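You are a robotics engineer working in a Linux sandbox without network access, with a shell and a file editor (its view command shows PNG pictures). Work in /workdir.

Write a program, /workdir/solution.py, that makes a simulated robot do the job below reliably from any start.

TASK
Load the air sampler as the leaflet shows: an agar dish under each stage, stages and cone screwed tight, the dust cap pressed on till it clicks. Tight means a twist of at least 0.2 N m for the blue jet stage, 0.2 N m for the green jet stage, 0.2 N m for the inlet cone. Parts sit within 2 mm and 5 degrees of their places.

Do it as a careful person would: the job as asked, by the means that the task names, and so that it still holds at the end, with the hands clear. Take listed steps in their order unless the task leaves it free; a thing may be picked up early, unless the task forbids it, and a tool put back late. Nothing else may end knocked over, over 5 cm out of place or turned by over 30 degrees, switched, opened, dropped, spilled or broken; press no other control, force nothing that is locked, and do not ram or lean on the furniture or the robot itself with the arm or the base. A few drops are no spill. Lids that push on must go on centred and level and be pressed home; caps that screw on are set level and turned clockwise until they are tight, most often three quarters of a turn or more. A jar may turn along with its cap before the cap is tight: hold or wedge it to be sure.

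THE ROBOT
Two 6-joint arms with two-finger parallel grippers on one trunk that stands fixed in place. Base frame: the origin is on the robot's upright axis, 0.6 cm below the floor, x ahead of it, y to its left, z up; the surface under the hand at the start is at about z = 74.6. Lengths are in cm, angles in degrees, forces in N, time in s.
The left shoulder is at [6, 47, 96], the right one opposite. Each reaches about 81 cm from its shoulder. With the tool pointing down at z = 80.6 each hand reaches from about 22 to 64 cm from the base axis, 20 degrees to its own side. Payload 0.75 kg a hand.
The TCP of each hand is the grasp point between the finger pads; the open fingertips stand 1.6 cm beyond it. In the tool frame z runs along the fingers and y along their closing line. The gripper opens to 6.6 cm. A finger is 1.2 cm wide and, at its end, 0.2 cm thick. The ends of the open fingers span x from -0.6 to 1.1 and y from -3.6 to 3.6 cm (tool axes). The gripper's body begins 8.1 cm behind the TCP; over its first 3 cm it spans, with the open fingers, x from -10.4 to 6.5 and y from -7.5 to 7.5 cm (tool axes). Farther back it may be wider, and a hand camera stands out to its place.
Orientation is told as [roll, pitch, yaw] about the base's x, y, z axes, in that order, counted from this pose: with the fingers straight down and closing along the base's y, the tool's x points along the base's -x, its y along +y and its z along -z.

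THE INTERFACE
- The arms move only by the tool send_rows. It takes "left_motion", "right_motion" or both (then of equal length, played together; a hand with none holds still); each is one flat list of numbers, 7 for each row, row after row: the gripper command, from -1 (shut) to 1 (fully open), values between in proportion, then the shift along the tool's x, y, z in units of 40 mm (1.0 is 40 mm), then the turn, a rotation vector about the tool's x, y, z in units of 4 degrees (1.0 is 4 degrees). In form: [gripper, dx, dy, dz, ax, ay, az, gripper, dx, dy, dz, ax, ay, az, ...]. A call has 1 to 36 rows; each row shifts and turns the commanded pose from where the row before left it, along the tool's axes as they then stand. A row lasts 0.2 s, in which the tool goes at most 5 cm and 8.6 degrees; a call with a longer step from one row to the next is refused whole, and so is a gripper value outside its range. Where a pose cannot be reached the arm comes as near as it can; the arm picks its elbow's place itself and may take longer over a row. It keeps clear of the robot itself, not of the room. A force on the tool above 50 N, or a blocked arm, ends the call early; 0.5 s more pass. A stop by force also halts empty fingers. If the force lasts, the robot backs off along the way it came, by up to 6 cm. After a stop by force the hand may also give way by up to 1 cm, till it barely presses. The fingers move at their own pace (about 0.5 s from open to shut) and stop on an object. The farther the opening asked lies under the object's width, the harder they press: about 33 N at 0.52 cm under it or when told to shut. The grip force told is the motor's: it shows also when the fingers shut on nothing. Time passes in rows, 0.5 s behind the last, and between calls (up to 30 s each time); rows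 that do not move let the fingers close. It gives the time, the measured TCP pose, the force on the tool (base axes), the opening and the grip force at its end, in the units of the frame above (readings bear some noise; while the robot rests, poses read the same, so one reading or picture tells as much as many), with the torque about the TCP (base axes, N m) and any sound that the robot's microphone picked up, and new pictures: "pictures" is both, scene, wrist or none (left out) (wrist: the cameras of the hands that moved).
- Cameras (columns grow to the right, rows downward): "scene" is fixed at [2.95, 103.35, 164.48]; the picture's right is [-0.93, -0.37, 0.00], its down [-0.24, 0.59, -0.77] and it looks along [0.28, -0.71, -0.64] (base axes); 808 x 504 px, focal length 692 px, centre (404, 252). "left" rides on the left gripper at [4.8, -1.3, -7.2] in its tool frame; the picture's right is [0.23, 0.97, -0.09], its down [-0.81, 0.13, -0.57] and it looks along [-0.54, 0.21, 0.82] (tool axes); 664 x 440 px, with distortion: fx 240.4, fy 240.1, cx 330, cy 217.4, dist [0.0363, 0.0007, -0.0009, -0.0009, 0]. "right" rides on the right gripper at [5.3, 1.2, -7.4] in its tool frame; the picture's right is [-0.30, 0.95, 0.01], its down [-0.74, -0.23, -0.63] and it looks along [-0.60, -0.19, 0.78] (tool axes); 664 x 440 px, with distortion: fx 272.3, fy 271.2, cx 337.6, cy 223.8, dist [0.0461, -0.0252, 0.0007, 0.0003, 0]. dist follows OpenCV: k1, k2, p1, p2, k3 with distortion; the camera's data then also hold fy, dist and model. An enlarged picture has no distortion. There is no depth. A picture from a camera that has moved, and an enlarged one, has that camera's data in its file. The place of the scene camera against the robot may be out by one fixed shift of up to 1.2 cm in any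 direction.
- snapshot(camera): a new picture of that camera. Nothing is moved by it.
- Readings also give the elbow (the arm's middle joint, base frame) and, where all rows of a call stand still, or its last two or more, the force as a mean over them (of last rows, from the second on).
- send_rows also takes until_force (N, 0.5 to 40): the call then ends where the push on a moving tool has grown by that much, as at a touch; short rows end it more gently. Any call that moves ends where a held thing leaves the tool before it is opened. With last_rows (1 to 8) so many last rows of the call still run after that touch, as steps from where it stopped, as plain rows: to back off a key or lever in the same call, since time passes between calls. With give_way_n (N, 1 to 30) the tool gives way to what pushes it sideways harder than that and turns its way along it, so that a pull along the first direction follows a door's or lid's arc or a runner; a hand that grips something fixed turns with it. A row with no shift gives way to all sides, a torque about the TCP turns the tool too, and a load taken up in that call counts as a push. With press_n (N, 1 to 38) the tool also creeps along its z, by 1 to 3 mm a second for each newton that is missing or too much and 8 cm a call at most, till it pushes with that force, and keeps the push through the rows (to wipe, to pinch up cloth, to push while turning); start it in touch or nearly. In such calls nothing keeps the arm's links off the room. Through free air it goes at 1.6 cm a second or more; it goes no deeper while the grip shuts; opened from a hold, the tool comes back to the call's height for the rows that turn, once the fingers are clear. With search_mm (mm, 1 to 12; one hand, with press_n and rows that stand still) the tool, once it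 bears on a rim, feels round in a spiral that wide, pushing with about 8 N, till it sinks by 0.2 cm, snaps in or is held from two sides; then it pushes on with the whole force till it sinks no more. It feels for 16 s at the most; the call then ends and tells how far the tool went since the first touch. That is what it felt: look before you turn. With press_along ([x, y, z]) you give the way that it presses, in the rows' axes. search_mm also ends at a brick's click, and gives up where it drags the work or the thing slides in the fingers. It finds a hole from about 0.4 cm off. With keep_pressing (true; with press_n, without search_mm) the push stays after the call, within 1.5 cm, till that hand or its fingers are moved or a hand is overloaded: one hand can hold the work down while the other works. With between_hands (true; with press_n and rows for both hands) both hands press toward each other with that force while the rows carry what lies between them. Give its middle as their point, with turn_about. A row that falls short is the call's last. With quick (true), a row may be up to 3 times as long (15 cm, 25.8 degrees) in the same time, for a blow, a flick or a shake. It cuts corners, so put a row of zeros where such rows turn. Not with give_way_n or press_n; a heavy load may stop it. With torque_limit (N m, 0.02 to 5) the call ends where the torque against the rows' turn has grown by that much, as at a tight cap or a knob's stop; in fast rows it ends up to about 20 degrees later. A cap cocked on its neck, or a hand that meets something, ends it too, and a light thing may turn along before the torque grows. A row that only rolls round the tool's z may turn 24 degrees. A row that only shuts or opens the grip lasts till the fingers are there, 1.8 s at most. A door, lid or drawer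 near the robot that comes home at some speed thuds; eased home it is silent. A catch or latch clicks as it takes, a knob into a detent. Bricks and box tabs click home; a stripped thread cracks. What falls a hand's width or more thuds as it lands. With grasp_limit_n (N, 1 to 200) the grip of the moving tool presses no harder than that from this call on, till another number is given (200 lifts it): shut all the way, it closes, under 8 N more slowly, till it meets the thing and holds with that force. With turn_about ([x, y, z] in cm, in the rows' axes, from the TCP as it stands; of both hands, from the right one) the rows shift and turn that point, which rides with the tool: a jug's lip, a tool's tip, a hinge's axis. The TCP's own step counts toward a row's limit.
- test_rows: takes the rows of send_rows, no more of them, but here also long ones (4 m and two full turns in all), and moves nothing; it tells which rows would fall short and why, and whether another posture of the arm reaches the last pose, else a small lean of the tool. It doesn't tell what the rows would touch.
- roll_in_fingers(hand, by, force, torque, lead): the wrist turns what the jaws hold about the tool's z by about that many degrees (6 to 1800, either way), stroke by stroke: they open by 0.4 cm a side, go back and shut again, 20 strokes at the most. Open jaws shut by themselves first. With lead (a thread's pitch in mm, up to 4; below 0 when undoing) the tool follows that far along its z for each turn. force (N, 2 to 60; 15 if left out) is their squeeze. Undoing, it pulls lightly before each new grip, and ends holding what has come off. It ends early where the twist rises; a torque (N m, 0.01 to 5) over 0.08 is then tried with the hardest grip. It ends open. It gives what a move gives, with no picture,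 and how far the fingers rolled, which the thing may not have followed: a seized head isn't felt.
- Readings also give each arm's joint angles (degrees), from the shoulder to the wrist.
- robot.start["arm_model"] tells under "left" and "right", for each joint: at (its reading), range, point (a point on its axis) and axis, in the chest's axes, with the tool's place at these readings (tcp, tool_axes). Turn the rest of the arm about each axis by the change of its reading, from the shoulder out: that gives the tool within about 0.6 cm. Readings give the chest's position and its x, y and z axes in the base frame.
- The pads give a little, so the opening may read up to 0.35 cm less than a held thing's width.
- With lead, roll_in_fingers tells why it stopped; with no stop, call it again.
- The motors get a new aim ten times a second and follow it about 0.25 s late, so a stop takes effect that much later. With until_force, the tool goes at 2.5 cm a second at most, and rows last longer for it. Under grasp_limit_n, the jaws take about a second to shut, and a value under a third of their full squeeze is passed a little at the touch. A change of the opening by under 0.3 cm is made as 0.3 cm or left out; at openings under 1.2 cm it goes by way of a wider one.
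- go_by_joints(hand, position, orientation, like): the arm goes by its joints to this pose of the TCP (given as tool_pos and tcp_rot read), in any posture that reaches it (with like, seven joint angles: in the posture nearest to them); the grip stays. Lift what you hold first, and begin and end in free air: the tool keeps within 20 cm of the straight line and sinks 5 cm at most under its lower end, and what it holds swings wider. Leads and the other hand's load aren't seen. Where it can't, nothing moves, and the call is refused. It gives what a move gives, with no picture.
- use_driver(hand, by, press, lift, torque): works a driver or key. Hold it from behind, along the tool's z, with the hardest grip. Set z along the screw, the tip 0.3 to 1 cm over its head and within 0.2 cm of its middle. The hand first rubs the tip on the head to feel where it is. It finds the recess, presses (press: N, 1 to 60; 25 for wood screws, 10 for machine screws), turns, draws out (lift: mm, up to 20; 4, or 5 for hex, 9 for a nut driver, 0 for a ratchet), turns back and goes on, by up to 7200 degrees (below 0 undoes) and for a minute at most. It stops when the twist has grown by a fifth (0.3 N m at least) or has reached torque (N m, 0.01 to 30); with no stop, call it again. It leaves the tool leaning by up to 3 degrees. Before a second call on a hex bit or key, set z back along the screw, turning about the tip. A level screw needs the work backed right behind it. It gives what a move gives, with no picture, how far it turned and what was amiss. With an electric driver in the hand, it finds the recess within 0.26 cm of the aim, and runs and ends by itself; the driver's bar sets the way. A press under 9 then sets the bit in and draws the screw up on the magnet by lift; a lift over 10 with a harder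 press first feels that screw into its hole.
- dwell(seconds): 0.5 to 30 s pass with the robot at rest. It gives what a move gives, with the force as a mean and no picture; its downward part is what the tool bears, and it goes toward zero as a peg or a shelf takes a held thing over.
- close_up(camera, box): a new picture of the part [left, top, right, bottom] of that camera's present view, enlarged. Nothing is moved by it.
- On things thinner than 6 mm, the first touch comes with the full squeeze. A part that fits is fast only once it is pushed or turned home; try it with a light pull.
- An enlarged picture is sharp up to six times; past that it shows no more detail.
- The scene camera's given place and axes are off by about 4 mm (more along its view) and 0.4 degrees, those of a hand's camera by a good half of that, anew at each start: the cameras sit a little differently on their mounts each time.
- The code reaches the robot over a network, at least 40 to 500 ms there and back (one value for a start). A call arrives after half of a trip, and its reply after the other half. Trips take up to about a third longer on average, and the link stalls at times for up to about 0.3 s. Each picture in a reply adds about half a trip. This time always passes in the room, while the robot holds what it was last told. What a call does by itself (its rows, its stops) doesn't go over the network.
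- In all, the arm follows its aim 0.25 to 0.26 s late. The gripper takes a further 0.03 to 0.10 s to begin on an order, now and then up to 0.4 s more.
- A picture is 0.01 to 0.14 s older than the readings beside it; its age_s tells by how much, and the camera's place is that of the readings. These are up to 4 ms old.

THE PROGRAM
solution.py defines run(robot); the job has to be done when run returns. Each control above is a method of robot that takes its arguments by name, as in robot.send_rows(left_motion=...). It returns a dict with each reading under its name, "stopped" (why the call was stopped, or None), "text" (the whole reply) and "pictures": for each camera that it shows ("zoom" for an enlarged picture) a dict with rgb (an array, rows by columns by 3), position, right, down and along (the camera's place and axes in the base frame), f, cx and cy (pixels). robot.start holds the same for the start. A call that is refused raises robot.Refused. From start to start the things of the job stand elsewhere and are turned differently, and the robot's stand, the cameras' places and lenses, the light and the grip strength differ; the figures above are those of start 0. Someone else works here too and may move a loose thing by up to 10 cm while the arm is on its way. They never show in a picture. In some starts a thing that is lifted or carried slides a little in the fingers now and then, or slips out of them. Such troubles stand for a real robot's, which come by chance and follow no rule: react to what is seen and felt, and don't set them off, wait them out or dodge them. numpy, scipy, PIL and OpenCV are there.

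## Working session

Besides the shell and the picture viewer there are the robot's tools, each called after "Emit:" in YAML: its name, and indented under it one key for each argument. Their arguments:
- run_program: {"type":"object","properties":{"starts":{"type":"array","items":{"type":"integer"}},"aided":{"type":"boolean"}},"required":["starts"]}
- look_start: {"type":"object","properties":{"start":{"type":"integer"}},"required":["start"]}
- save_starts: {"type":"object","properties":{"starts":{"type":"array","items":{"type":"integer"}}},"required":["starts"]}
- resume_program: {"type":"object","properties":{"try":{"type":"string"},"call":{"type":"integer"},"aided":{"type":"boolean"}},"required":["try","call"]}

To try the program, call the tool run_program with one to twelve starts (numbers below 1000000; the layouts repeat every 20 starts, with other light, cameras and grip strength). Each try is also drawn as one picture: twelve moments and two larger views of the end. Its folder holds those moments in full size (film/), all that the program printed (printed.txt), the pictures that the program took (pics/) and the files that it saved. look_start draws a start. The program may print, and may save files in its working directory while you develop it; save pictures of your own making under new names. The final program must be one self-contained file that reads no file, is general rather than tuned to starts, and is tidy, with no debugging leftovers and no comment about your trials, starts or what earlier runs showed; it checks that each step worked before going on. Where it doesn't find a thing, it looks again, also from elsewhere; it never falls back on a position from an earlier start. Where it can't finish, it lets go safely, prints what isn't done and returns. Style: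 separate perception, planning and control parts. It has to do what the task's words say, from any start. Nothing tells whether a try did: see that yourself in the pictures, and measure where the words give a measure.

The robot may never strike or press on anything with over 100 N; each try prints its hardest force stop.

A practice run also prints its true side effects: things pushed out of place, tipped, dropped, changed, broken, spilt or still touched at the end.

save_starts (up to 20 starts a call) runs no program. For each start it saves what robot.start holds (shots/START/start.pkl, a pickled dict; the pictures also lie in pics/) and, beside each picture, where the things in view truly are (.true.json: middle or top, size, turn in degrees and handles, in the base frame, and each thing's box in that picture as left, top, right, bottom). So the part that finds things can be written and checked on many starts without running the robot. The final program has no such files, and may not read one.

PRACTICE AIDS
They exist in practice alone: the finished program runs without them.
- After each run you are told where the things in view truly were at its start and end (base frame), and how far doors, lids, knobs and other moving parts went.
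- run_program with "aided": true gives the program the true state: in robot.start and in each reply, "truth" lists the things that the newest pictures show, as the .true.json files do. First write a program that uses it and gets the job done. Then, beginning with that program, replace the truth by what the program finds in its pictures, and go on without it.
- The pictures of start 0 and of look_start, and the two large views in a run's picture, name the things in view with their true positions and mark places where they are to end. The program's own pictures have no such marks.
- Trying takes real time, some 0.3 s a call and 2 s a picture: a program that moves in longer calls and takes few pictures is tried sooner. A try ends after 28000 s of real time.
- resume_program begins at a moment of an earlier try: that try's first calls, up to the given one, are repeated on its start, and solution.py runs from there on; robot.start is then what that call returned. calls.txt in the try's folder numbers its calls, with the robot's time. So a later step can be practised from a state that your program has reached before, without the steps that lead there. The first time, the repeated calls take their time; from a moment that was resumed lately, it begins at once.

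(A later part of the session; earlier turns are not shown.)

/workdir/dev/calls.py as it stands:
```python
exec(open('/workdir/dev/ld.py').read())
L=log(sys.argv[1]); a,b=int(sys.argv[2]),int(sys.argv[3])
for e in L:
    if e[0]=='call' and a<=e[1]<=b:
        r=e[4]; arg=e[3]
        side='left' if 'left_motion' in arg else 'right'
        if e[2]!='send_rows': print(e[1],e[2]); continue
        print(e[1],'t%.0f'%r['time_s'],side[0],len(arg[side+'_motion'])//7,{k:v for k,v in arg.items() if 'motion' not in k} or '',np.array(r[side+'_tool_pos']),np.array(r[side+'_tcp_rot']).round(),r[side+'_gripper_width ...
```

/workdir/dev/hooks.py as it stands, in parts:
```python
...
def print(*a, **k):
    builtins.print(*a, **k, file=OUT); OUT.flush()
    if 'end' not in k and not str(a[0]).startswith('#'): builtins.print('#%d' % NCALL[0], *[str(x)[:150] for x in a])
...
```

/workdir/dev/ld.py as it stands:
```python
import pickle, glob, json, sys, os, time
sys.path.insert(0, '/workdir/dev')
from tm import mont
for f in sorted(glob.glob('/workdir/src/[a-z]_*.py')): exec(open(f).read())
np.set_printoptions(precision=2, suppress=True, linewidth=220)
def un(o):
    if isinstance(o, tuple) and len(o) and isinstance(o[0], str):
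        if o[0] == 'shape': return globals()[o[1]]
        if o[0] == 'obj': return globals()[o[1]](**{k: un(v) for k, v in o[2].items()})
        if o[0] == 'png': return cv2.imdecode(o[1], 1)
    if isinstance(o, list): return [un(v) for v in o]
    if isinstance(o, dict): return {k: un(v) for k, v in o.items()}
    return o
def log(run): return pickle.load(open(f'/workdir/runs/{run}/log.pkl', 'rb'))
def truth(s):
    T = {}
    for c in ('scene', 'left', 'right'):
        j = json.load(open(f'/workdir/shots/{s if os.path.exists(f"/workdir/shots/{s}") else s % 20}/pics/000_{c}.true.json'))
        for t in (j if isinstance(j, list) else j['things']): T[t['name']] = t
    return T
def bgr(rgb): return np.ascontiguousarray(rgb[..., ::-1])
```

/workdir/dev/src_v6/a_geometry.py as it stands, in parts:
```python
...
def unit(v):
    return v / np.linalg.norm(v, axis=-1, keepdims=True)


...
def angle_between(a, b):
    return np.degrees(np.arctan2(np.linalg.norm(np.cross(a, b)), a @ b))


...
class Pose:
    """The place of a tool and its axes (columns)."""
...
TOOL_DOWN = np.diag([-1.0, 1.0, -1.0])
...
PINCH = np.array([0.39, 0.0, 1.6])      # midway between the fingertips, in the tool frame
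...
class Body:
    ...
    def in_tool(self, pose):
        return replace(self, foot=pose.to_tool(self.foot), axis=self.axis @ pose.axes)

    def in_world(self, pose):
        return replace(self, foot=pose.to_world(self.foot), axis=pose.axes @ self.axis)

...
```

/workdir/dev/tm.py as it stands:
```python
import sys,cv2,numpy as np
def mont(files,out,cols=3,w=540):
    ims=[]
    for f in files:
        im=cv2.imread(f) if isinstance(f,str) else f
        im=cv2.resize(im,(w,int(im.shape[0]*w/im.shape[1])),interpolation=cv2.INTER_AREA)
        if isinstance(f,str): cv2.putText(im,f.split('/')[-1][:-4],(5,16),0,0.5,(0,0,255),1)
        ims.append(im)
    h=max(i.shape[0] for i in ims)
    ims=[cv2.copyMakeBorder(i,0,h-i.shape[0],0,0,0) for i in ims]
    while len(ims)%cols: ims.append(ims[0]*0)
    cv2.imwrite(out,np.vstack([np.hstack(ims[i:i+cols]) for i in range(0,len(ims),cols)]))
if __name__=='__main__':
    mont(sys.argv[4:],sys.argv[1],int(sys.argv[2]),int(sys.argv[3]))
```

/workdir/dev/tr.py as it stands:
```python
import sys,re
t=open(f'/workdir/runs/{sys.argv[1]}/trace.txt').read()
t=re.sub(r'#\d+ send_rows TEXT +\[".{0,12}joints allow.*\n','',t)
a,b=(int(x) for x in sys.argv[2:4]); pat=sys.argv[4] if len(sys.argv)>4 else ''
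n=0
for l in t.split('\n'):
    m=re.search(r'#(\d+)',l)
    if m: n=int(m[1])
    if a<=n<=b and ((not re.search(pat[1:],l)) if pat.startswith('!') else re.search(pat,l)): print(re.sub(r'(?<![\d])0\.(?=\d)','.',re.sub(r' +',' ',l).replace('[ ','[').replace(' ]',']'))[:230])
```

```bash
cd /workdir && cat src/b_fit.py
```

```text
# ======================================================================================
# Perception: cameras, edge fitting, and finding the things on the bench
# ======================================================================================

@dataclass(frozen=True)
class Camera:
    eye: np.ndarray
    axes: np.ndarray        # rows: right, down, along
    focal: np.ndarray
    centre: np.ndarray
    size: np.ndarray        # columns, rows

    @staticmethod
    def of(picture):
        u, _, vt = np.linalg.svd(np.array([picture["right"], picture["down"], picture["along"]], float))
        return Camera(np.array(picture["position"], float), u @ vt,
                      np.array([picture["f"], picture.get("fy", picture["f"])], float),
                      np.array([picture["cx"], picture["cy"]]) - 0.5, np.array(picture["rgb"].shape[1::-1]))

    def in_tool(self, pose):
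        return replace(self, eye=pose.to_tool(self.eye), axes=self.axes @ pose.axes)

    def in_world(self, pose):
        return replace(self, eye=pose.to_world(self.eye), axes=self.axes @ pose.axes.T)

    def depth(self, points):
        return (points - self.eye) @ self.axes[2]

    def pixels_per_cm(self, point):
        return self.focal[0] / self.depth(point)

    def project(self, points):
        d = (points - self.eye) @ self.axes.T
        return d[..., :2] / np.maximum(d[..., 2:], 0.01) * self.focal + self.centre

    def project_edges(self, points, tangents):
        """The pixels of edge points and the edges' normals there."""
        pixels = self.project(points)
        along = unit(self.project(points + 0.01 * tangents) - pixels + 1e-12)
        return pixels, np.stack([-along[..., 1], along[..., 0]], -1)

    def shows(self, points, border=0):
        pixels = self.project(points)
        return ((pixels >= border) & (pixels <= self.size - 1 - border)).all(-1)

    def on_level(self, pixel, height):
        """Where a pixel's line of sight meets a level plane."""
        ray = np.r_[(pixel - self.centre) / self.focal, 1] @ self.axes
        return self.eye + ray * (height - self.eye[2]) / min(ray[2], -1e-3)

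    def box_round(self, point, radius):
        """The box of the picture that holds a ball, or None if its middle is out of view."""
        if self.depth(point) < 2 or not self.shows(point):
            return None
        right, down, _ = frame(unit(point - self.eye), self.axes[0])
        t = np.linspace(0, 2 * np.pi, 16)[:, None]
        rim = self.project(point + radius * (np.cos(t) * right + np.sin(t) * down))
        low, high = np.maximum(rim.min(0), 0), np.minimum(rim.max(0), self.size)
        extent = self.size * np.clip(((high - low) / self.size).max(), 1 / 7, 1)
        corner = np.clip((low + high - extent) / 2, 0, self.size - extent)
        return [int(round(v)) for v in (*corner, *(corner + extent))]


class View:
    """An undistorted picture with its camera, and its edges sorted by direction."""
    DIRECTIONS = 12

    def __init__(self, rgb, camera):
        self.rgb, self.camera = rgb, camera
        self.smooth = cv2.GaussianBlur(16 * np.sqrt(rgb.astype(np.float32) + 12), (0, 0), 1.0)
        gx, gy = cv2.Sobel(self.smooth, -1, 1, 0), cv2.Sobel(self.smooth, -1, 0, 1)
        xx, yy, xy = (gx * gx).sum(2), (gy * gy).sum(2), (gx * gy).sum(2)
        angle = 0.5 * np.arctan2(2 * xy, xx - yy)
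        strength = np.sqrt(0.5 * (xx + yy + np.hypot(xx - yy, 2 * xy)))
        self.grain = max(np.percentile(np.r_[0, strength[rgb.min(2) < 250]], 35), 1.5)
        dx, dy = ((8 * strength * f(angle)).astype(np.int16) for f in (np.cos, np.sin))
        edge = cv2.Canny(dx, dy, 8 * 3 * self.grain, 8 * 6 * self.grain, L2gradient=True) > 0
        n = self.DIRECTIONS
        slot = angle / np.pi * n
        blank = [~(edge & (np.abs((slot - k + n / 2) % n - n / 2) < 1.2)) for k in range(n)]
        self.gaps = np.minimum([cv2.distanceTransform(b.astype(np.uint8), cv2.DIST_L2, 3) for b in blank], 999)
        self.gaps[:, [0, -1], :] = self.gaps[:, :, [0, -1]] = 30
        self.burnt_out = cv2.erode(cv2.blur(rgb, (3, 3)).min(2), np.ones((5, 5))) > 238

    def cells(self, pixels):
        at = np.clip(pixels + 0.5, 0, self.camera.size - 1).astype(int)
        return at[..., 1], at[..., 0]

    def gap_to_edge(self, pixels, normals):
        """How many pixels lie between each pixel and the nearest edge with that normal."""
        slot = np.round(np.arctan2(normals[..., 1], normals[..., 0]) / np.pi * self.DIRECTIONS).astype(int)
        return self.gaps[(slot % self.DIRECTIONS, *self.cells(pixels))]

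    def mean_along(self, pixels, marks):
        """The mean of an outline's marks; a part of it is excused where the picture is burnt out."""
        legible = ~self.burnt_out[self.cells(pixels)]
        return (marks * legible).mean(-1) / np.maximum(legible.mean(-1), 0.65)

    def step_to_edge(self, pixels, normals, reach):
        """The signed step along each normal to the likeliest edge, and a weight from 0 to 1."""
        t = np.arange(-reach - 1, reach + 1.01, 0.5)
        at = (pixels[:, None] + normals[:, None] * t[:, None]).astype(np.float32)
        strip = cv2.remap(self.smooth, at[..., 0], at[..., 1], cv2.INTER_CUBIC, borderMode=cv2.BORDER_REPLICATE)
        slope = 8 * np.linalg.norm(strip[:, 2:] - strip[:, :-2], axis=2) / self.grain
        t, before, peak, after = t[2:-2], slope[:, :-2], slope[:, 1:-1], slope[:, 2:]
        merit = ((peak >= before) & (peak > after) & (peak > 2)) * np.sqrt(np.minimum(peak, 12))
        best = (merit * np.exp(-2 * (t / reach) ** 2)).argmax(1)
        pick = np.arange(len(best)), best
        fine = 0.25 * (after - before)[pick] / np.maximum((2 * peak - before - after)[pick], 1e-6)
        return t[best] + np.clip(fine, -.25, .25), (merit[pick] > 0) * np.minimum(peak[pick] / 6, 1)


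@dataclass(frozen=True)
class Doubt:
    """How far a guess may be out: across the line of sight, along it, and in tilt."""
    across: float
    along: float
    tilt: float

    @property
    def spread(self):
        return np.array([self.across, self.across, self.along, self.tilt, self.tilt])


@dataclass(frozen=True)
class Match:
    body: Body
    quality: float      # the share of the outline in sight that lies on edges of the picture


class Sketch:
    """A body's visible outline in a picture, and how it moves with three shifts and two tilts."""
    SIGHT_STEPS = np.r_[np.geomspace(0.04, 1.0, 20), np.arange(1.15, 9, 0.15)]

    def __init__(self, camera, body, blockers, spacing):
        points, tangents = body.outline(camera.eye, spacing)
        sight = points[:, None] + unit(camera.eye - points)[:, None] * self.SIGHT_STEPS[:, None]
        facing = ~body.contains(sight).any(1)
        seen = facing & camera.shows(points, 3)
        for blocker in blockers:
            seen &= ~blocker.contains(np.linspace(points, camera.eye, 90)[1:]).any(0)
        self.share_seen = seen.sum() / max(facing.sum(), 1)
        keep = seen if seen.sum() >= 10 else np.ones_like(seen)
        points, tangents = points[keep], tangents[keep]
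        self.body, self.pivot = body, points.mean(0)
        look = unit(self.pivot - camera.eye)
        self.shifts, self.hinges = frame(look, body.axis), frame(body.axis, look)[:2]
        self.pixels, self.normals = camera.project_edges(points, tangents)
        moves = list(self.shifts) + [np.radians(1) * np.cross(h, points - self.pivot) for h in self.hinges]
        self.slopes = np.array([(camera.project(points + 0.01 * m) - self.pixels) / 0.01 for m in moves])

    def moved(self, step):
        rotation = turn(step[3:] @ self.hinges)
        foot = self.pivot + rotation @ (self.body.foot - self.pivot) + step[:3] @ self.shifts
        return replace(self.body, foot=foot, axis=rotation @ self.body.axis)

    def step_to(self, other):
        return np.r_[self.shifts @ (other.middle - self.body.middle),
                     np.degrees(self.hinges @ np.cross(self.body.axis, other.axis))]

    def score(self, view, steps, tolerance):
        pixels = self.pixels + np.tensordot(steps, self.slopes, 1)
        gaps = view.gap_to_edge(pixels, self.normals) / max(tolerance * view.camera.pixels_per_cm(self.pivot), 1)
        return view.mean_along(pixels, 1 / (1 + gaps ** 2))


def rough_places(view, guess, doubt, blockers, count):
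    """The best few distinct shifts of the guess, from a search over a grid."""
    sketch = Sketch(view.camera, guess, blockers, 0.45)
    pitch = max(0.12, doubt.across / 22)
    side = np.arange(-round(doubt.across / pitch), round(doubt.across / pitch) + 1) * pitch
    layers = int(round(doubt.along / (0.04 * view.camera.depth(guess.middle))))
    depths = np.arange(-layers, layers + 1) * doubt.along / (layers + 0.5)
    steps = grid(side, side, depths, [0], [0])
    scores = sketch.score(view, steps, 0.13)
    places = []
    while len(places) < count and scores.max() > 0:
        best = steps[scores.argmax()]
        places.append(Match(sketch.moved(best), scores.max()))
        scores[flat_length(steps - best) < 0.3] = 0
    return places


def close_in(view, body, guess, doubt, blockers):
    """Narrows a rough place down by a random search that shrinks round its best samples."""
    random = np.random.default_rng(0)
    depth = view.camera.depth(body.middle)
    spread = np.diag(np.minimum(doubt.spread * 0.6, [.15, .15, .025 * depth, 90, 90]) ** 2)
    for tolerances in ((.12, .1), (.08, .06, .05, .04)):
        sketch, best = Sketch(view.camera, body, blockers, 0.3), np.zeros(5)
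        for tolerance in tolerances:
            steps = np.vstack([best, random.multivariate_normal(best, spread, 500)])
            stray = np.maximum(np.abs(steps - sketch.step_to(guess)) / doubt.spread - 1, 0)
            elite = steps[np.argsort(0.1 * (stray ** 2).sum(1) - sketch.score(view, steps, tolerance))[:20]]
            best = elite[0]
            spread = (elite - best).T @ (elite - best) / 24 + np.diag([.01, .01, .02, .1, .1]) ** 2
        body = sketch.moved(best)
    return body


def polish(view, body, guess, doubt, blockers):
    """Lays the outline on the nearest edges by robust least squares."""
    density = view.camera.pixels_per_cm(body.middle)
    prior = np.diag((4 / doubt.spread) ** 2)
    for tolerances in ((.06, .05), (.04, .03, .03)):
        sketch, step = Sketch(view.camera, body, blockers, 0.12), np.zeros(5)
        slopes = (sketch.slopes * sketch.normals).sum(-1).T
        for tolerance in tolerances:
            pixels = sketch.pixels + np.tensordot(step, sketch.slopes, 1)
            miss, trust = view.step_to_edge(pixels, sketch.normals, max(2.5, round(2 * tolerance * density)))
            miss = miss + slopes @ step
            for _ in range(4):
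                weight = trust / (1 + ((miss - slopes @ step) / max(tolerance * density, .7)) ** 2) ** 2
                step = np.linalg.solve(slopes.T @ (slopes * weight[:, None]) + prior,
                                       slopes.T @ (weight * miss) + prior @ sketch.step_to(guess))
        body = sketch.moved(step)
    pixels = sketch.pixels + np.tensordot(step, sketch.slopes, 1)
    on_edges = view.gap_to_edge(pixels, sketch.normals) < max(0.045 * density, 1.5)
    return Match(body, view.mean_along(pixels, on_edges) * min(1.0, sketch.share_seen / 0.35))


def fit_body(view, guess, doubt, blockers=()):
    """The place near a guess where the body's outline lies best on the picture's edges."""
    best = Match(guess, 0.0)
    for rough in rough_places(view, guess, doubt, blockers, 4):
        match = polish(view, close_in(view, rough.body, guess, doubt, blockers), guess, doubt, blockers)
        best = max(best, match, key=lambda m: m.quality)
        if best.quality > 0.9:
            break
    return best


def fit_fingers(view, fingers):
    """The shift that lays the fingers' outline on the picture's edges, and the share that fits."""
    points, tangents = fingers.outline()
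    _, normals = view.camera.project_edges(points, tangents)
    shift = np.zeros(3)
    for reach, tolerance in ((0.8, 4.0), (0.12, 1.5)):
        side = np.linspace(-reach, reach, 17)
        shifts = shift + grid(side, side, side)
        gaps = view.gap_to_edge(view.camera.project(points + shifts[:, None]), normals)
        shift = shifts[(1 / (1 + (gaps / tolerance) ** 2)).mean(1).argmax()]
    pixels = view.camera.project(points + shift)
    miss, trust = view.step_to_edge(pixels, normals, 5)
    fit = least_squares(lambda s: trust * (((view.camera.project(points + s) - pixels) * normals).sum(1) - miss),
                        shift, loss="soft_l1")
    return fit.x, np.mean(view.gap_to_edge(view.camera.project(points + fit.x), normals) < 3)
```

```bash
cd /workdir && cat > dev/grips.py <<'EOF'
exec(open('/workdir/dev/ld.py').read())
# for every shut on a part: where the fingertips were against the part as last seen (by the motors' readings)
def rp(r,side): return Pose(np.array(r[side+'_tool_pos']),Rotation.from_euler('xyz',r[side+'_tcp_rot'],degrees=True).as_matrix()@TOOL_DOWN)
rows=[]
for run in sys.argv[1:]:
    try: L=log(os.path.basename(run))
    except Exception as e: continue
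    R={}; last=None
    for i,e in enumerate(L):
        if e[0]=='view': V=e
        if e[0]=='fit': last=(un(e[5]).body,un(V[4]),dict(R),e[5][2]['body'][2]['shape'])
        if e[0]=='call':
            before=dict(R); R.update(e[4]); a=e[3]
            if e[2]=='send_rows' and 'grasp_limit_n' in a:
                side='left' if 'left_motion' in a else 'right'
                if a[side+'_motion'][0]>-0.99: continue
                body,fing,R0,sh=last
                if sh[0]!='shape': continue
                bt=body.in_tool(fing.pose).in_world(rp(R0,side))
                out=[]
                for rr in (before,R):
                    p=rp(rr,side); b=bt.in_tool(p); d=PINCH-b.top
                    fwd=unit(np.cross(Y,b.axis)); fwd*=np.sign(fwd[2]) if abs(fwd[2])>.02 else 1
                    out+= [d@fwd,d[1],d@b.axis]
                rows.append((os.path.basename(run),e[1],sh[1],angle_between(-Z,b.axis),a['grasp_limit_n'],R[side+'_gripper_width'],body.foot[2],*out,body.scale))
pickle.dump(rows,open('/tmp/grips.pkl','wb'))
EOF
python3 dev/grips.py runs/029_* runs/031_* runs/035_* runs/036_* && python3 - <<'EOF'
import pickle,numpy as np
R=pickle.load(open('/tmp/grips.pkl','rb'))
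S=[r for r in R if r[2]=='STAGE' and r[6]<78]
for r in sorted(S,key=lambda r:r[3]):
    if r[3]>29 or r[5]<1: print(r[0],r[1],'tilt %.0f'%r[3],'w %.2f (%.2f)'%(r[5],r[5]/r[13]),np.round(r[7:13],2))
print(len(S))
for r in R:
    if r[5]<1: print(r[0],r[1],r[2],'tilt %.0f'%r[3],'w',r[5],np.round(r[6:13],2))
EOF
```

```text
035_start320 327 tilt 32 w 5.33 (5.59) [ 0.08 -0.05 -0.37  0.06 -0.11 -0.43]
031_start316 106 tilt 32 w 5.72 (5.58) [ 0.08 -0.08 -0.51  0.08 -0.04 -0.49]
035_start321 137 tilt 32 w 5.78 (5.43) [ 0.   -0.01 -0.74 -0.01 -0.1  -0.54]
035_start323 112 tilt 32 w 5.92 (5.53) [ 0.04  0.01 -0.38  0.04  0.01 -0.38]
029_start301 339 tilt 32 w 5.94 (5.59) [-0.05  0.07 -0.58 -0.02  0.07 -0.54]
029_start303 104 tilt 32 w 5.95 (5.59) [ 0.12  0.03 -0.44  0.15  0.04 -0.42]
035_start321 335 tilt 36 w 5.86 (5.50) [-0.02  0.1  -0.43  0.    0.   -0.46]
036_start335 118 tilt 36 w 5.93 (5.58) [-0.04  0.1  -0.45 -0.01  0.09 -0.48]
031_start316 294 tilt 36 w 5.62 (5.48) [-0.08 -0.14 -0.45 -0.1  -0.07 -0.47]
036_start336 125 tilt 36 w 5.62 (5.48) [ 0.01  0.   -0.35  0.02 -0.01 -0.34]
036_start336 309 tilt 36 w 5.62 (5.48) [-0.02 -0.06 -0.44 -0.03 -0.04 -0.46]
029_start308 370 tilt 36 w 5.38 (5.55) [ 0.06 -0.11 -0.45  0.07 -0.12 -0.41]
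029_start301 136 tilt 36 w 5.96 (5.61) [ 0.07  0.01 -0.42  0.05  0.07 -0.55]
029_start308 137 tilt 36 w 5.31 (5.47) [-0.04  0.06 -0.44  0.01  0.03 -0.39]
036_start342 120 tilt 39 w 0.00 (0.00) [ 0.04 -0.02 -0.51 -0.1  -0.08 -0.76]
029_start302 121 tilt 40 w 6.19 (6.13) [ 0.01  0.05 -0.61  0.09 -0.03 -0.41]
035_start328 284 tilt 40 w 5.29 (5.48) [-0.01 -0.01 -0.37 -0.04 -0.04 -0.39]
035_start322 116 tilt 40 w 5.59 (5.58) [ 0.05  0.02 -0.39  0.02  0.01 -0.42]
036_start322 118 tilt 40 w 5.52 (5.50) [ 0.05 -0.07 -0.24  0.05 -0.02 -0.35]
029_start308 350 tilt 40 w 1.15 (1.19) [ 0.04  0.05 -0.41 -0.04  0.05 -0.48]
029_start302 140 tilt 40 w 5.54 (5.49) [ 0.1  -0.05 -0.29  0.15  0.05 -0.2 ]
031_start319 106 tilt 40 w 5.88 (5.58) [-0.02  0.16 -0.36 -0.02  0.15 -0.36]
035_start328 103 tilt 40 w 5.29 (5.48) [-0.02 -0.05 -0.37  0.01 -0.01 -0.38]
031_start315 128 tilt 40 w 5.92 (5.59) [ 0.02  0.05 -0.39  0.12 -0.01 -0.37]
036_start339 74 tilt 42 w 5.78 (5.51) [-0.03  0.12 -0.42 -0.13  0.12 -0.38]
036_start342 139 tilt 53 w 0.00 (0.00) [ 0.07  0.13 -0.45  0.09  0.28 -0.49]
035_start314 1082 tilt 130 w 0.34 (0.33) [-0.01  2.89 -3.   -0.1   2.95 -2.97]
035_start314 1387 tilt 130 w 0.32 (0.31) [-0.03  2.87 -2.98 -0.04  2.87 -2.97]
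035_start314 488 tilt 130 w 0.36 (0.35) [-0.11  2.88 -2.86 -0.08  2.97 -2.91]
035_start314 1507 tilt 130 w 0.36 (0.35) [-0.02  2.88 -2.88 -0.04  2.9  -2.9 ]
035_start314 516 tilt 130 w 0.35 (0.34) [ 0.02  2.95 -2.95  0.    2.97 -2.98]
035_start314 602 tilt 130 w 0.41 (0.40) [ 0.    2.85 -2.84  0.02  2.9  -2.84]
035_start314 573 tilt 130 w 0.35 (0.34) [-0.01  2.89 -2.98  0.04  2.89 -2.98]
035_start314 1301 tilt 130 w 0.34 (0.33) [-0.02  2.88 -2.98 -0.04  2.91 -2.98]
035_start314 977 tilt 131 w 0.38 (0.37) [-0.05  2.81 -2.86 -0.09  2.87 -2.94]
035_start314 1331 tilt 131 w 0.41 (0.40) [ 0.01  2.87 -2.8   0.05  2.83 -2.86]
035_start314 1005 tilt 131 w 0.37 (0.36) [-0.    2.85 -2.94  0.    2.85 -2.94]
035_start314 1110 tilt 131 w 0.42 (0.41) [-0.07  2.81 -2.84 -0.18  2.83 -2.79]
035_start314 1138 tilt 131 w 0.35 (0.34) [ 0.04  2.89 -2.97 -0.03  2.91 -2.93]
035_start314 1271 tilt 131 w 0.42 (0.41) [-0.01  2.86 -2.87 -0.05  2.87 -2.84]
035_start314 948 tilt 131 w 0.34 (0.33) [-0.06  2.91 -2.91 -0.03  2.91 -2.94]
035_start314 1416 tilt 131 w 0.35 (0.34) [ 0.07  2.84 -2.99  0.08  2.82 -2.9 ]
035_start314 693 tilt 131 w 0.35 (0.34) [ 0.02  2.83 -2.9   0.01  2.89 -2.93]
035_start314 778 tilt 131 w 0.37 (0.36) [-0.04  2.87 -2.83 -0.05  2.9  -2.84]
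035_start314 1033 tilt 131 w 0.38 (0.37) [ 0.06  2.77 -2.84  0.02  2.77 -2.84]
035_start314 1214 tilt 131 w 0.36 (0.35) [-0.02  2.79 -2.89 -0.03  2.8  -2.93]
035_start314 721 tilt 131 w 0.35 (0.34) [-0.04  2.89 -2.89 -0.11  2.93 -2.85]
035_start314 1447 tilt 131 w 0.37 (0.36) [ 0.05  2.8  -2.91  0.03  2.83 -2.88]
035_start314 835 tilt 131 w 0.36 (0.35) [ 0.    2.78 -2.97 -0.01  2.79 -2.97]
035_start314 1243 tilt 131 w 0.38 (0.37) [-0.    2.85 -2.86 -0.09  2.92 -2.88]
035_start314 545 tilt 131 w 0.41 (0.40) [-0.07  2.85 -2.94 -0.09  2.88 -2.89]
035_start314 806 tilt 131 w 0.36 (0.35) [-0.05  2.9  -2.92 -0.11  2.93 -2.92]
035_start314 919 tilt 131 w 0.36 (0.35) [ 0.08  2.8  -2.88 -0.05  2.85 -2.88]
035_start314 863 tilt 131 w 0.34 (0.33) [ 0.08  2.8  -2.95 -0.02  2.83 -2.89]
035_start314 1194 tilt 132 w 0.34 (0.33) [ 0.05  2.82 -2.97 -0.02  2.88 -2.94]
035_start314 749 tilt 132 w 0.34 (0.33) [ 0.01  2.92 -3.   -0.06  2.92 -2.98]
035_start314 891 tilt 132 w 0.35 (0.34) [-0.05  2.9  -2.9  -0.08  2.88 -2.89]
035_start314 1166 tilt 138 w 0.36 (0.35) [ 0.06  3.03 -2.97 -0.01  3.26 -3.07]
035_start314 665 tilt 138 w 0.36 (0.35) [ 0.04  2.93 -2.97 -0.03  2.99 -3.04]
035_start314 632 tilt 138 w 0.38 (0.37) [ 0.04  2.91 -2.94  0.05  2.93 -2.98]
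035_start314 1476 tilt 138 w 0.44 (0.43) [-0.01  2.99 -3.   -0.01  3.02 -3.03]
035_start314 1360 tilt 138 w 0.42 (0.41) [ 0.04  2.89 -2.89  0.04  2.92 -2.93]
035_start314 1055 tilt 139 w 0.40 (0.39) [ 0.06  2.99 -2.9   0.06  3.03 -2.93]
136
035_start314 488 STAGE tilt 130 w 0.36 [77.15 -0.11  2.88 -2.86 -0.08  2.97 -2.91]
035_start314 516 STAGE tilt 130 w 0.35 [ 7.751e+01  2.000e-02  2.950e+00 -2.950e+00  0.000e+00  2.970e+00
 -2.980e+00]
035_start314 545 STAGE tilt 131 w 0.41 [ 7.757e+01 -7.000e-02  2.850e+00 -2.940e+00 -9.000e-02  2.880e+00
 -2.890e+00]
035_start314 573 STAGE tilt 130 w 0.35 [ 7.749e+01 -1.000e-02  2.890e+00 -2.980e+00  4.000e-02  2.890e+00
 -2.980e+00]
035_start314 602 STAGE tilt 130 w 0.41 [ 7.751e+01  0.000e+00  2.850e+00 -2.840e+00  2.000e-02  2.900e+00
 -2.840e+00]
035_start314 632 STAGE tilt 138 w 0.38 [ 7.752e+01  4.000e-02  2.910e+00 -2.940e+00  5.000e-02  2.930e+00
 -2.980e+00]
035_start314 665 STAGE tilt 138 w 0.36 [ 7.757e+01  4.000e-02  2.930e+00 -2.970e+00 -3.000e-02  2.990e+00
 -3.040e+00]
035_start314 693 STAGE tilt 131 w 0.35 [ 7.741e+01  2.000e-02  2.830e+00 -2.900e+00  1.000e-02  2.890e+00
 -2.930e+00]
035_start314 721 STAGE tilt 131 w 0.35 [ 7.756e+01 -4.000e-02  2.890e+00 -2.890e+00 -1.100e-01  2.930e+00
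 -2.850e+00]
035_start314 749 STAGE tilt 132 w 0.34 [ 7.756e+01  1.000e-02  2.920e+00 -3.000e+00 -6.000e-02  2.920e+00
 -2.980e+00]
035_start314 778 STAGE tilt 131 w 0.37 [ 7.747e+01 -4.000e-02  2.870e+00 -2.830e+00 -5.000e-02  2.900e+00
 -2.840e+00]
035_start314 806 STAGE tilt 131 w 0.36 [ 7.756e+01 -5.000e-02  2.900e+00 -2.920e+00 -1.100e-01  2.930e+00
 -2.920e+00]
035_start314 835 STAGE tilt 131 w 0.36 [ 7.763e+01  0.000e+00  2.780e+00 -2.970e+00 -1.000e-02  2.790e+00
 -2.970e+00]
035_start314 863 STAGE tilt 131 w 0.34 [ 7.764e+01  8.000e-02  2.800e+00 -2.950e+00 -2.000e-02  2.830e+00
 -2.890e+00]
035_start314 891 STAGE tilt 132 w 0.35 [ 7.754e+01 -5.000e-02  2.900e+00 -2.900e+00 -8.000e-02  2.880e+00
 -2.890e+00]
035_start314 919 STAGE tilt 131 w 0.36 [ 7.754e+01  8.000e-02  2.800e+00 -2.880e+00 -5.000e-02  2.850e+00
 -2.880e+00]
035_start314 948 STAGE tilt 131 w 0.34 [ 7.754e+01 -6.000e-02  2.910e+00 -2.910e+00 -3.000e-02  2.910e+00
 -2.940e+00]
035_start314 977 STAGE tilt 131 w 0.38 [ 7.754e+01 -5.000e-02  2.810e+00 -2.860e+00 -9.000e-02  2.870e+00
 -2.940e+00]
035_start314 1005 STAGE tilt 131 w 0.37 [77.57 -0.    2.85 -2.94  0.    2.85 -2.94]
035_start314 1033 STAGE tilt 131 w 0.38 [ 7.75e+01  6.00e-02  2.77e+00 -2.84e+00  2.00e-02  2.77e+00 -2.84e+00]
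035_start314 1055 STAGE tilt 139 w 0.4 [ 7.754e+01  6.000e-02  2.990e+00 -2.900e+00  6.000e-02  3.030e+00
 -2.930e+00]
035_start314 1082 STAGE tilt 130 w 0.34 [ 7.752e+01 -1.000e-02  2.890e+00 -3.000e+00 -1.000e-01  2.950e+00
 -2.970e+00]
035_start314 1110 STAGE tilt 131 w 0.42 [ 7.76e+01 -7.00e-02  2.81e+00 -2.84e+00 -1.80e-01  2.83e+00 -2.79e+00]
035_start314 1138 STAGE tilt 131 w 0.35 [ 7.754e+01  4.000e-02  2.890e+00 -2.970e+00 -3.000e-02  2.910e+00
 -2.930e+00]
035_start314 1166 STAGE tilt 138 w 0.36 [ 7.758e+01  6.000e-02  3.030e+00 -2.970e+00 -1.000e-02  3.260e+00
 -3.070e+00]
035_start314 1194 STAGE tilt 132 w 0.34 [ 7.757e+01  5.000e-02  2.820e+00 -2.970e+00 -2.000e-02  2.880e+00
 -2.940e+00]
035_start314 1214 STAGE tilt 131 w 0.36 [ 7.752e+01 -2.000e-02  2.790e+00 -2.890e+00 -3.000e-02  2.800e+00
 -2.930e+00]
035_start314 1243 STAGE tilt 131 w 0.38 [77.52 -0.    2.85 -2.86 -0.09  2.92 -2.88]
035_start314 1271 STAGE tilt 131 w 0.42 [ 7.755e+01 -1.000e-02  2.860e+00 -2.870e+00 -5.000e-02  2.870e+00
 -2.840e+00]
035_start314 1301 STAGE tilt 130 w 0.34 [ 7.743e+01 -2.000e-02  2.880e+00 -2.980e+00 -4.000e-02  2.910e+00
 -2.980e+00]
035_start314 1331 STAGE tilt 131 w 0.41 [ 7.751e+01  1.000e-02  2.870e+00 -2.800e+00  5.000e-02  2.830e+00
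 -2.860e+00]
035_start314 1360 STAGE tilt 138 w 0.42 [ 7.75e+01  4.00e-02  2.89e+00 -2.89e+00  4.00e-02  2.92e+00 -2.93e+00]
035_start314 1387 STAGE tilt 130 w 0.32 [ 7.739e+01 -3.000e-02  2.870e+00 -2.980e+00 -4.000e-02  2.870e+00
 -2.970e+00]
035_start314 1416 STAGE tilt 131 w 0.35 [ 7.749e+01  7.000e-02  2.840e+00 -2.990e+00  8.000e-02  2.820e+00
 -2.900e+00]
035_start314 1447 STAGE tilt 131 w 0.37 [ 7.757e+01  5.000e-02  2.800e+00 -2.910e+00  3.000e-02  2.830e+00
 -2.880e+00]
035_start314 1476 STAGE tilt 138 w 0.44 [ 7.751e+01 -1.000e-02  2.990e+00 -3.000e+00 -1.000e-02  3.020e+00
 -3.030e+00]
035_start314 1507 STAGE tilt 130 w 0.36 [ 7.746e+01 -2.000e-02  2.880e+00 -2.880e+00 -4.000e-02  2.900e+00
 -2.900e+00]
036_start342 120 STAGE tilt 39 w 0.0 [ 7.401e+01  4.000e-02 -2.000e-02 -5.100e-01 -1.000e-01 -8.000e-02
 -7.600e-01]
036_start342 139 STAGE tilt 53 w 0.0 [ 7.402e+01  7.000e-02  1.300e-01 -4.500e-01  9.000e-02  2.800e-01
 -4.900e-01]
```

```bash
cd /workdir && cat dev/ed.py; cat dev/t_plan.py; python3 dev/tr.py 036_start314 20 165 '!look' | cut -c1-200 | head -30; python3 dev/calls.py 036_start314 138 147 | cut -c1-200; for r in 035_start314 035_start334; do grep -E "RELAY|way" runs/$r/trace.txt | head -5; done
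```

```text
import glob
def sub(f,a,b,cnt=1):
    f=glob.glob(f'/workdir/src/{f}_*.py')[0] if len(f)==1 else f
    s=open(f).read(); assert a in s,(f,a); open(f,'w').write(s.replace(a,b,cnt))
def between(f,a,b,new):
    f=glob.glob(f'/workdir/src/{f}_*.py')[0] if len(f)==1 else f
    s=open(f).read(); i=s.index(a); j=s.index(b,i+1) if b else len(s); open(f,'w').write(s[:i]+new+s[j:])
exec(open('/workdir/dev/ld.py').read())
class R: start=pickle.load(open('/workdir/shots/13/start.pkl','rb'))
def setup(x,y,h,scale,table,leaf):
    c=Crew(R); b=c.bench; b.table,b.scale=table,scale
    so=Body(SOCKET,np.array([x,y,table+6*scale]),Z,scale); b.sampler=Sampler(so,h); b.stack=[so]; b.middle,b.heading=so.foot,h
    b.leaflet=Leaflet(b.spot(*leaf),h,1.0); return c,b
if sys.argv[1]=='stack':
  for x,y in ((44,0),(48,0),(52,0),(55,0),(58,0),(55,6),(37,48)):
    c,b=setup(x,y,0 if y<40 else 50,1.08,75.5,(20,0)); out=[]
    for sh in (DISH,STAGE,DISH,STAGE,DISH,CONE,CAP):
        m=[t for t in TILTS if mounting_cost(b,c.arms[0],sh,t)<np.inf]
        b.newcomer=b.base.seat_for(sh); s=plan_stroke(b,c.arms) if sh is not DISH else None
        out.append('%s:%s'%(m[:1],s and (s.grasp.tilt,s.sweep))); b.accept_newcomer()
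    print(x,y,*out)
else:
    c,b=setup(37,48,42,.94,74.4,(22,4)); b.leaflet=Leaflet(np.array([57,63,74.4]),50,1); b.heading=50
    P={'brown agar dish':(40.4,59.6),'blue jet stage':(49.5,55.8),'yellow agar dish':(48.5,15.8),'green jet stage':(53.6,39.5),'red agar dish':(28.9,43.1),'inlet cone':(40.9,24.8),'dust cap':(31.4,79.1)}
    b.enter([(Body(PARTS[n].shape,np.r_[p,74.4],Z,.94),PARTS[n].chroma*np.exp(1j*np.radians(PARTS[n].hue))) for n,p in P.items()])
    for n in P:
        t=b.named(list(P))[n]; g=mounting_grasp(b.when_due(n,list(P)),c.arms,t.body); t0=time.time()
        r=plan_relay(b.without(t),b.when_due(n,list(P)),c.arms,t.body)
        print(n,g and (g.arm.side,g.tilt,round(g.heading),round(g.cost,1)),r and r.foot,round(time.time()-t0,1))
    print([vantage(b,c.nearest_arm(s),s,36) is not None for s in Surveyor(c).spots])
#23 gauge 102.59 73.66
#76 order ['re', 'bl', 'ye', 'gr', 'br', 'in', 'du'] sampler [52.67 -8.25 79.82] 4.15 leaflet [76.66 -5.07 73.84] things 7
#76 red agar dish [44.09 24.4 74.24] -4.27 1.00
#76 blue jet stage [42.21 -7.35 73.66] -139.81 1.34
#76 yellow agar dish [65.92 -32.53 73.84] 41.52 1.03
#76 green jet stage [30.82 -22.17 73.83] 154.18 .93
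#76 brown agar dish [47.02 17.57 73.9] 10.91 .42
#76 inlet cone [64.14 -1.44 73.76] -151.27 .05
#76 dust cap [59.67 23.78 74.29] 29.03 1.55
#82 RELAY red agar dish left 24 -98.84 [30.18 8.33 73.66] .00 3.51
#97 down foot-ref [-.04 -.04 -.09] tilt [-.04 -.09] F [-3. 5. 3.] T [.01 .2 0.] w 5.08 6.6
#98 down foot-ref [.07 -.02 -.03] tilt [-.17 .13] F [-3. 3. 4.] T [.14 .17 -.16] w 5.08 7.3
#99 down foot-ref [.03 -.03 .03] tilt [-0. .03] F [-6. 5. 5.] T [.12 .06 -.12] w 5.08 7.0
#100 down foot-ref [.04 -.12 .36] tilt [.04 .17] F [-2. 3. 8.] T [.26 .28 -.15] w 5.08 7.0
#101 down foot-ref [.05 -.21 .61] tilt [.02 .39] F [-6. 6. 11.] T [0. .24 .04] w 5.08 6.6
#108 RELAY brown agar dish left 24 35.60 [30.56 -9.67 73.66] .00 3.21
#123 down foot-ref [.08 .01 -.06] tilt [-.15 .02] F [1. -0. 3.] T [.29 .12 -.09] w 5.08 9.0
#124 down foot-ref [-.04 -.08 .09] tilt [-.09 .15] F [-1. 3. 3.] T [.06 -.07 -.03] w 5.08 9.2
#125 down foot-ref [-.05 -0. .1] tilt [.05 -0.] F [-7. 13. 4.] T [-.3 -.14 .14] w 5.08 8.7
#126 down foot-ref [.11 -.26 .49] tilt [-.37 .47] F [-7. 13. 6.] T [-.07 -.21 .03] w 5.08 9.2
#135 RELAY inlet cone right 48 37.89 [42.18 8.58 73.66] .00 50.92
inlet cone: something is in the hand's way
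#151 RELAY inlet cone right 48 38.16 [42.18 8.58 73.66] .00 49.23
inlet cone: something is in the hand's way
138 close_up
139 t341 r 5  [63.62 -1.96 85.02] [ -5. -48.  45.] 3.8 0.1 [11.  8. -0.] [-0.13  0.18  0.02]  
140 t343 r 9  [63.75 -1.75 81.92] [ -5. -49.  45.] 3.8 0.1 [-8. -6.  4.] [ 0.01  0.09 -0.02]  
141 close_up
142 t346 r 5  [63.75 -1.86 81.31] [ -6. -49.  45.] 3.8 0.1 [5. 4. 3.] [-0.19  0.18 -0.03]  
143 t348 r 7  [63.98 -1.81 81.05] [ -5. -49.  44.] 3.8 0.1 [-20. -15.   8.] [-0.17  0.17 -0.05]  
144 t349 r 5  [64.04 -1.76 81.11] [ -5. -50.  44.] 3.8 0.0 [ 6.  4. 12.] [-0.91  1.55  0.  ]  
145 t350 r 4 {'grasp_limit_n': 200} [64.03 -1.77 81.12] [ -5. -50.  44.] 5.1 0.1 [-9. -8.  2.] [-0.04  0.22 -0.01]  
146 t352 r 7  [63.85 -1.89 81.83] [ -5. -49.  44.] 5.1 0.1 [18. 14. -7.] [ 0.16 -0.2   0.01]  
147 go_by_joints
#84 RELAY red agar dish left 24 -98.87 [29.87  8.7  73.68] 0.00 3.54
#121 RELAY brown agar dish left 24 35.98 [30.1  -9.3  73.68] 0.00 3.31
#149 RELAY inlet cone right 48 38.02 [41.91  5.86 73.68] 0.00 48.97
inlet cone: something is in the hand's way
#168 RELAY inlet cone left 60 -47.61 [41.91  5.86 73.68] 0.00 49.80
#80 RELAY red agar dish left 24 -98.72 [29.35  8.02 73.69] 0.00 3.58
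#108 RELAY brown agar dish left 24 35.66 [30.16 -9.96 73.69] 0.00 3.30
#136 RELAY inlet cone left 54 -37.59 [41.34  8.57 73.69] 0.00 34.63
#163 RELAY dust cap left 24 8.19 [32.76 -0.83 73.69] 0.00 3.28
```

```bash
cd /workdir && ls runs/036_start314/film; ls shots/14/pics; python3 - <<'EOF'
exec(open('/workdir/dev/ld.py').read())
for n,t in truth(14).items(): print(n,{k:v for k,v in t.items() if k in('centre','size','yaw','foot_top_z')})
EOF
```

```text
00_0s.png
01_29s.png
02_59s.png
03_87s.png
04_121s.png
05_172s.png
06_217s.png
07_270s.png
08_339s.png
09_400s.png
10_495s.png
11_593s.png
000_left.json
000_left.png
000_left.true.json
000_right.json
000_right.png
000_right.true.json
000_scene.json
000_scene.png
000_scene.true.json
red agar dish {'centre': [45.3, 24.3, 74.5], 'size': [5.1, 5.1, 1.3], 'yaw': 96.0, 'foot_top_z': [73.8, 75.2]}
yellow agar dish {'centre': [66.5, -32.9, 74.5], 'size': [5.1, 5.1, 1.3], 'yaw': -4.0, 'foot_top_z': [73.8, 75.2]}
brown agar dish {'centre': [47.6, 17.4, 74.5], 'size': [5.1, 5.1, 1.3], 'yaw': -98.0, 'foot_top_z': [73.8, 75.2]}
blue jet stage {'centre': [43.2, -7.3, 75.6], 'size': [6.5, 6.5, 3.6], 'yaw': 79.0, 'foot_top_z': [73.8, 77.4]}
green jet stage {'centre': [31.6, -22.0, 75.6], 'size': [6.5, 6.5, 3.6], 'yaw': 161.0, 'foot_top_z': [73.8, 77.4]}
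inlet cone {'centre': [64.8, -1.7, 76.6], 'size': [6.5, 6.5, 5.6], 'yaw': -143.0, 'foot_top_z': [73.8, 79.4]}
orange dust cap {'centre': [60.5, 23.7, 74.7], 'size': [3.1, 3.1, 1.6], 'yaw': -102.0, 'foot_top_z': [73.8, 75.5]}
```

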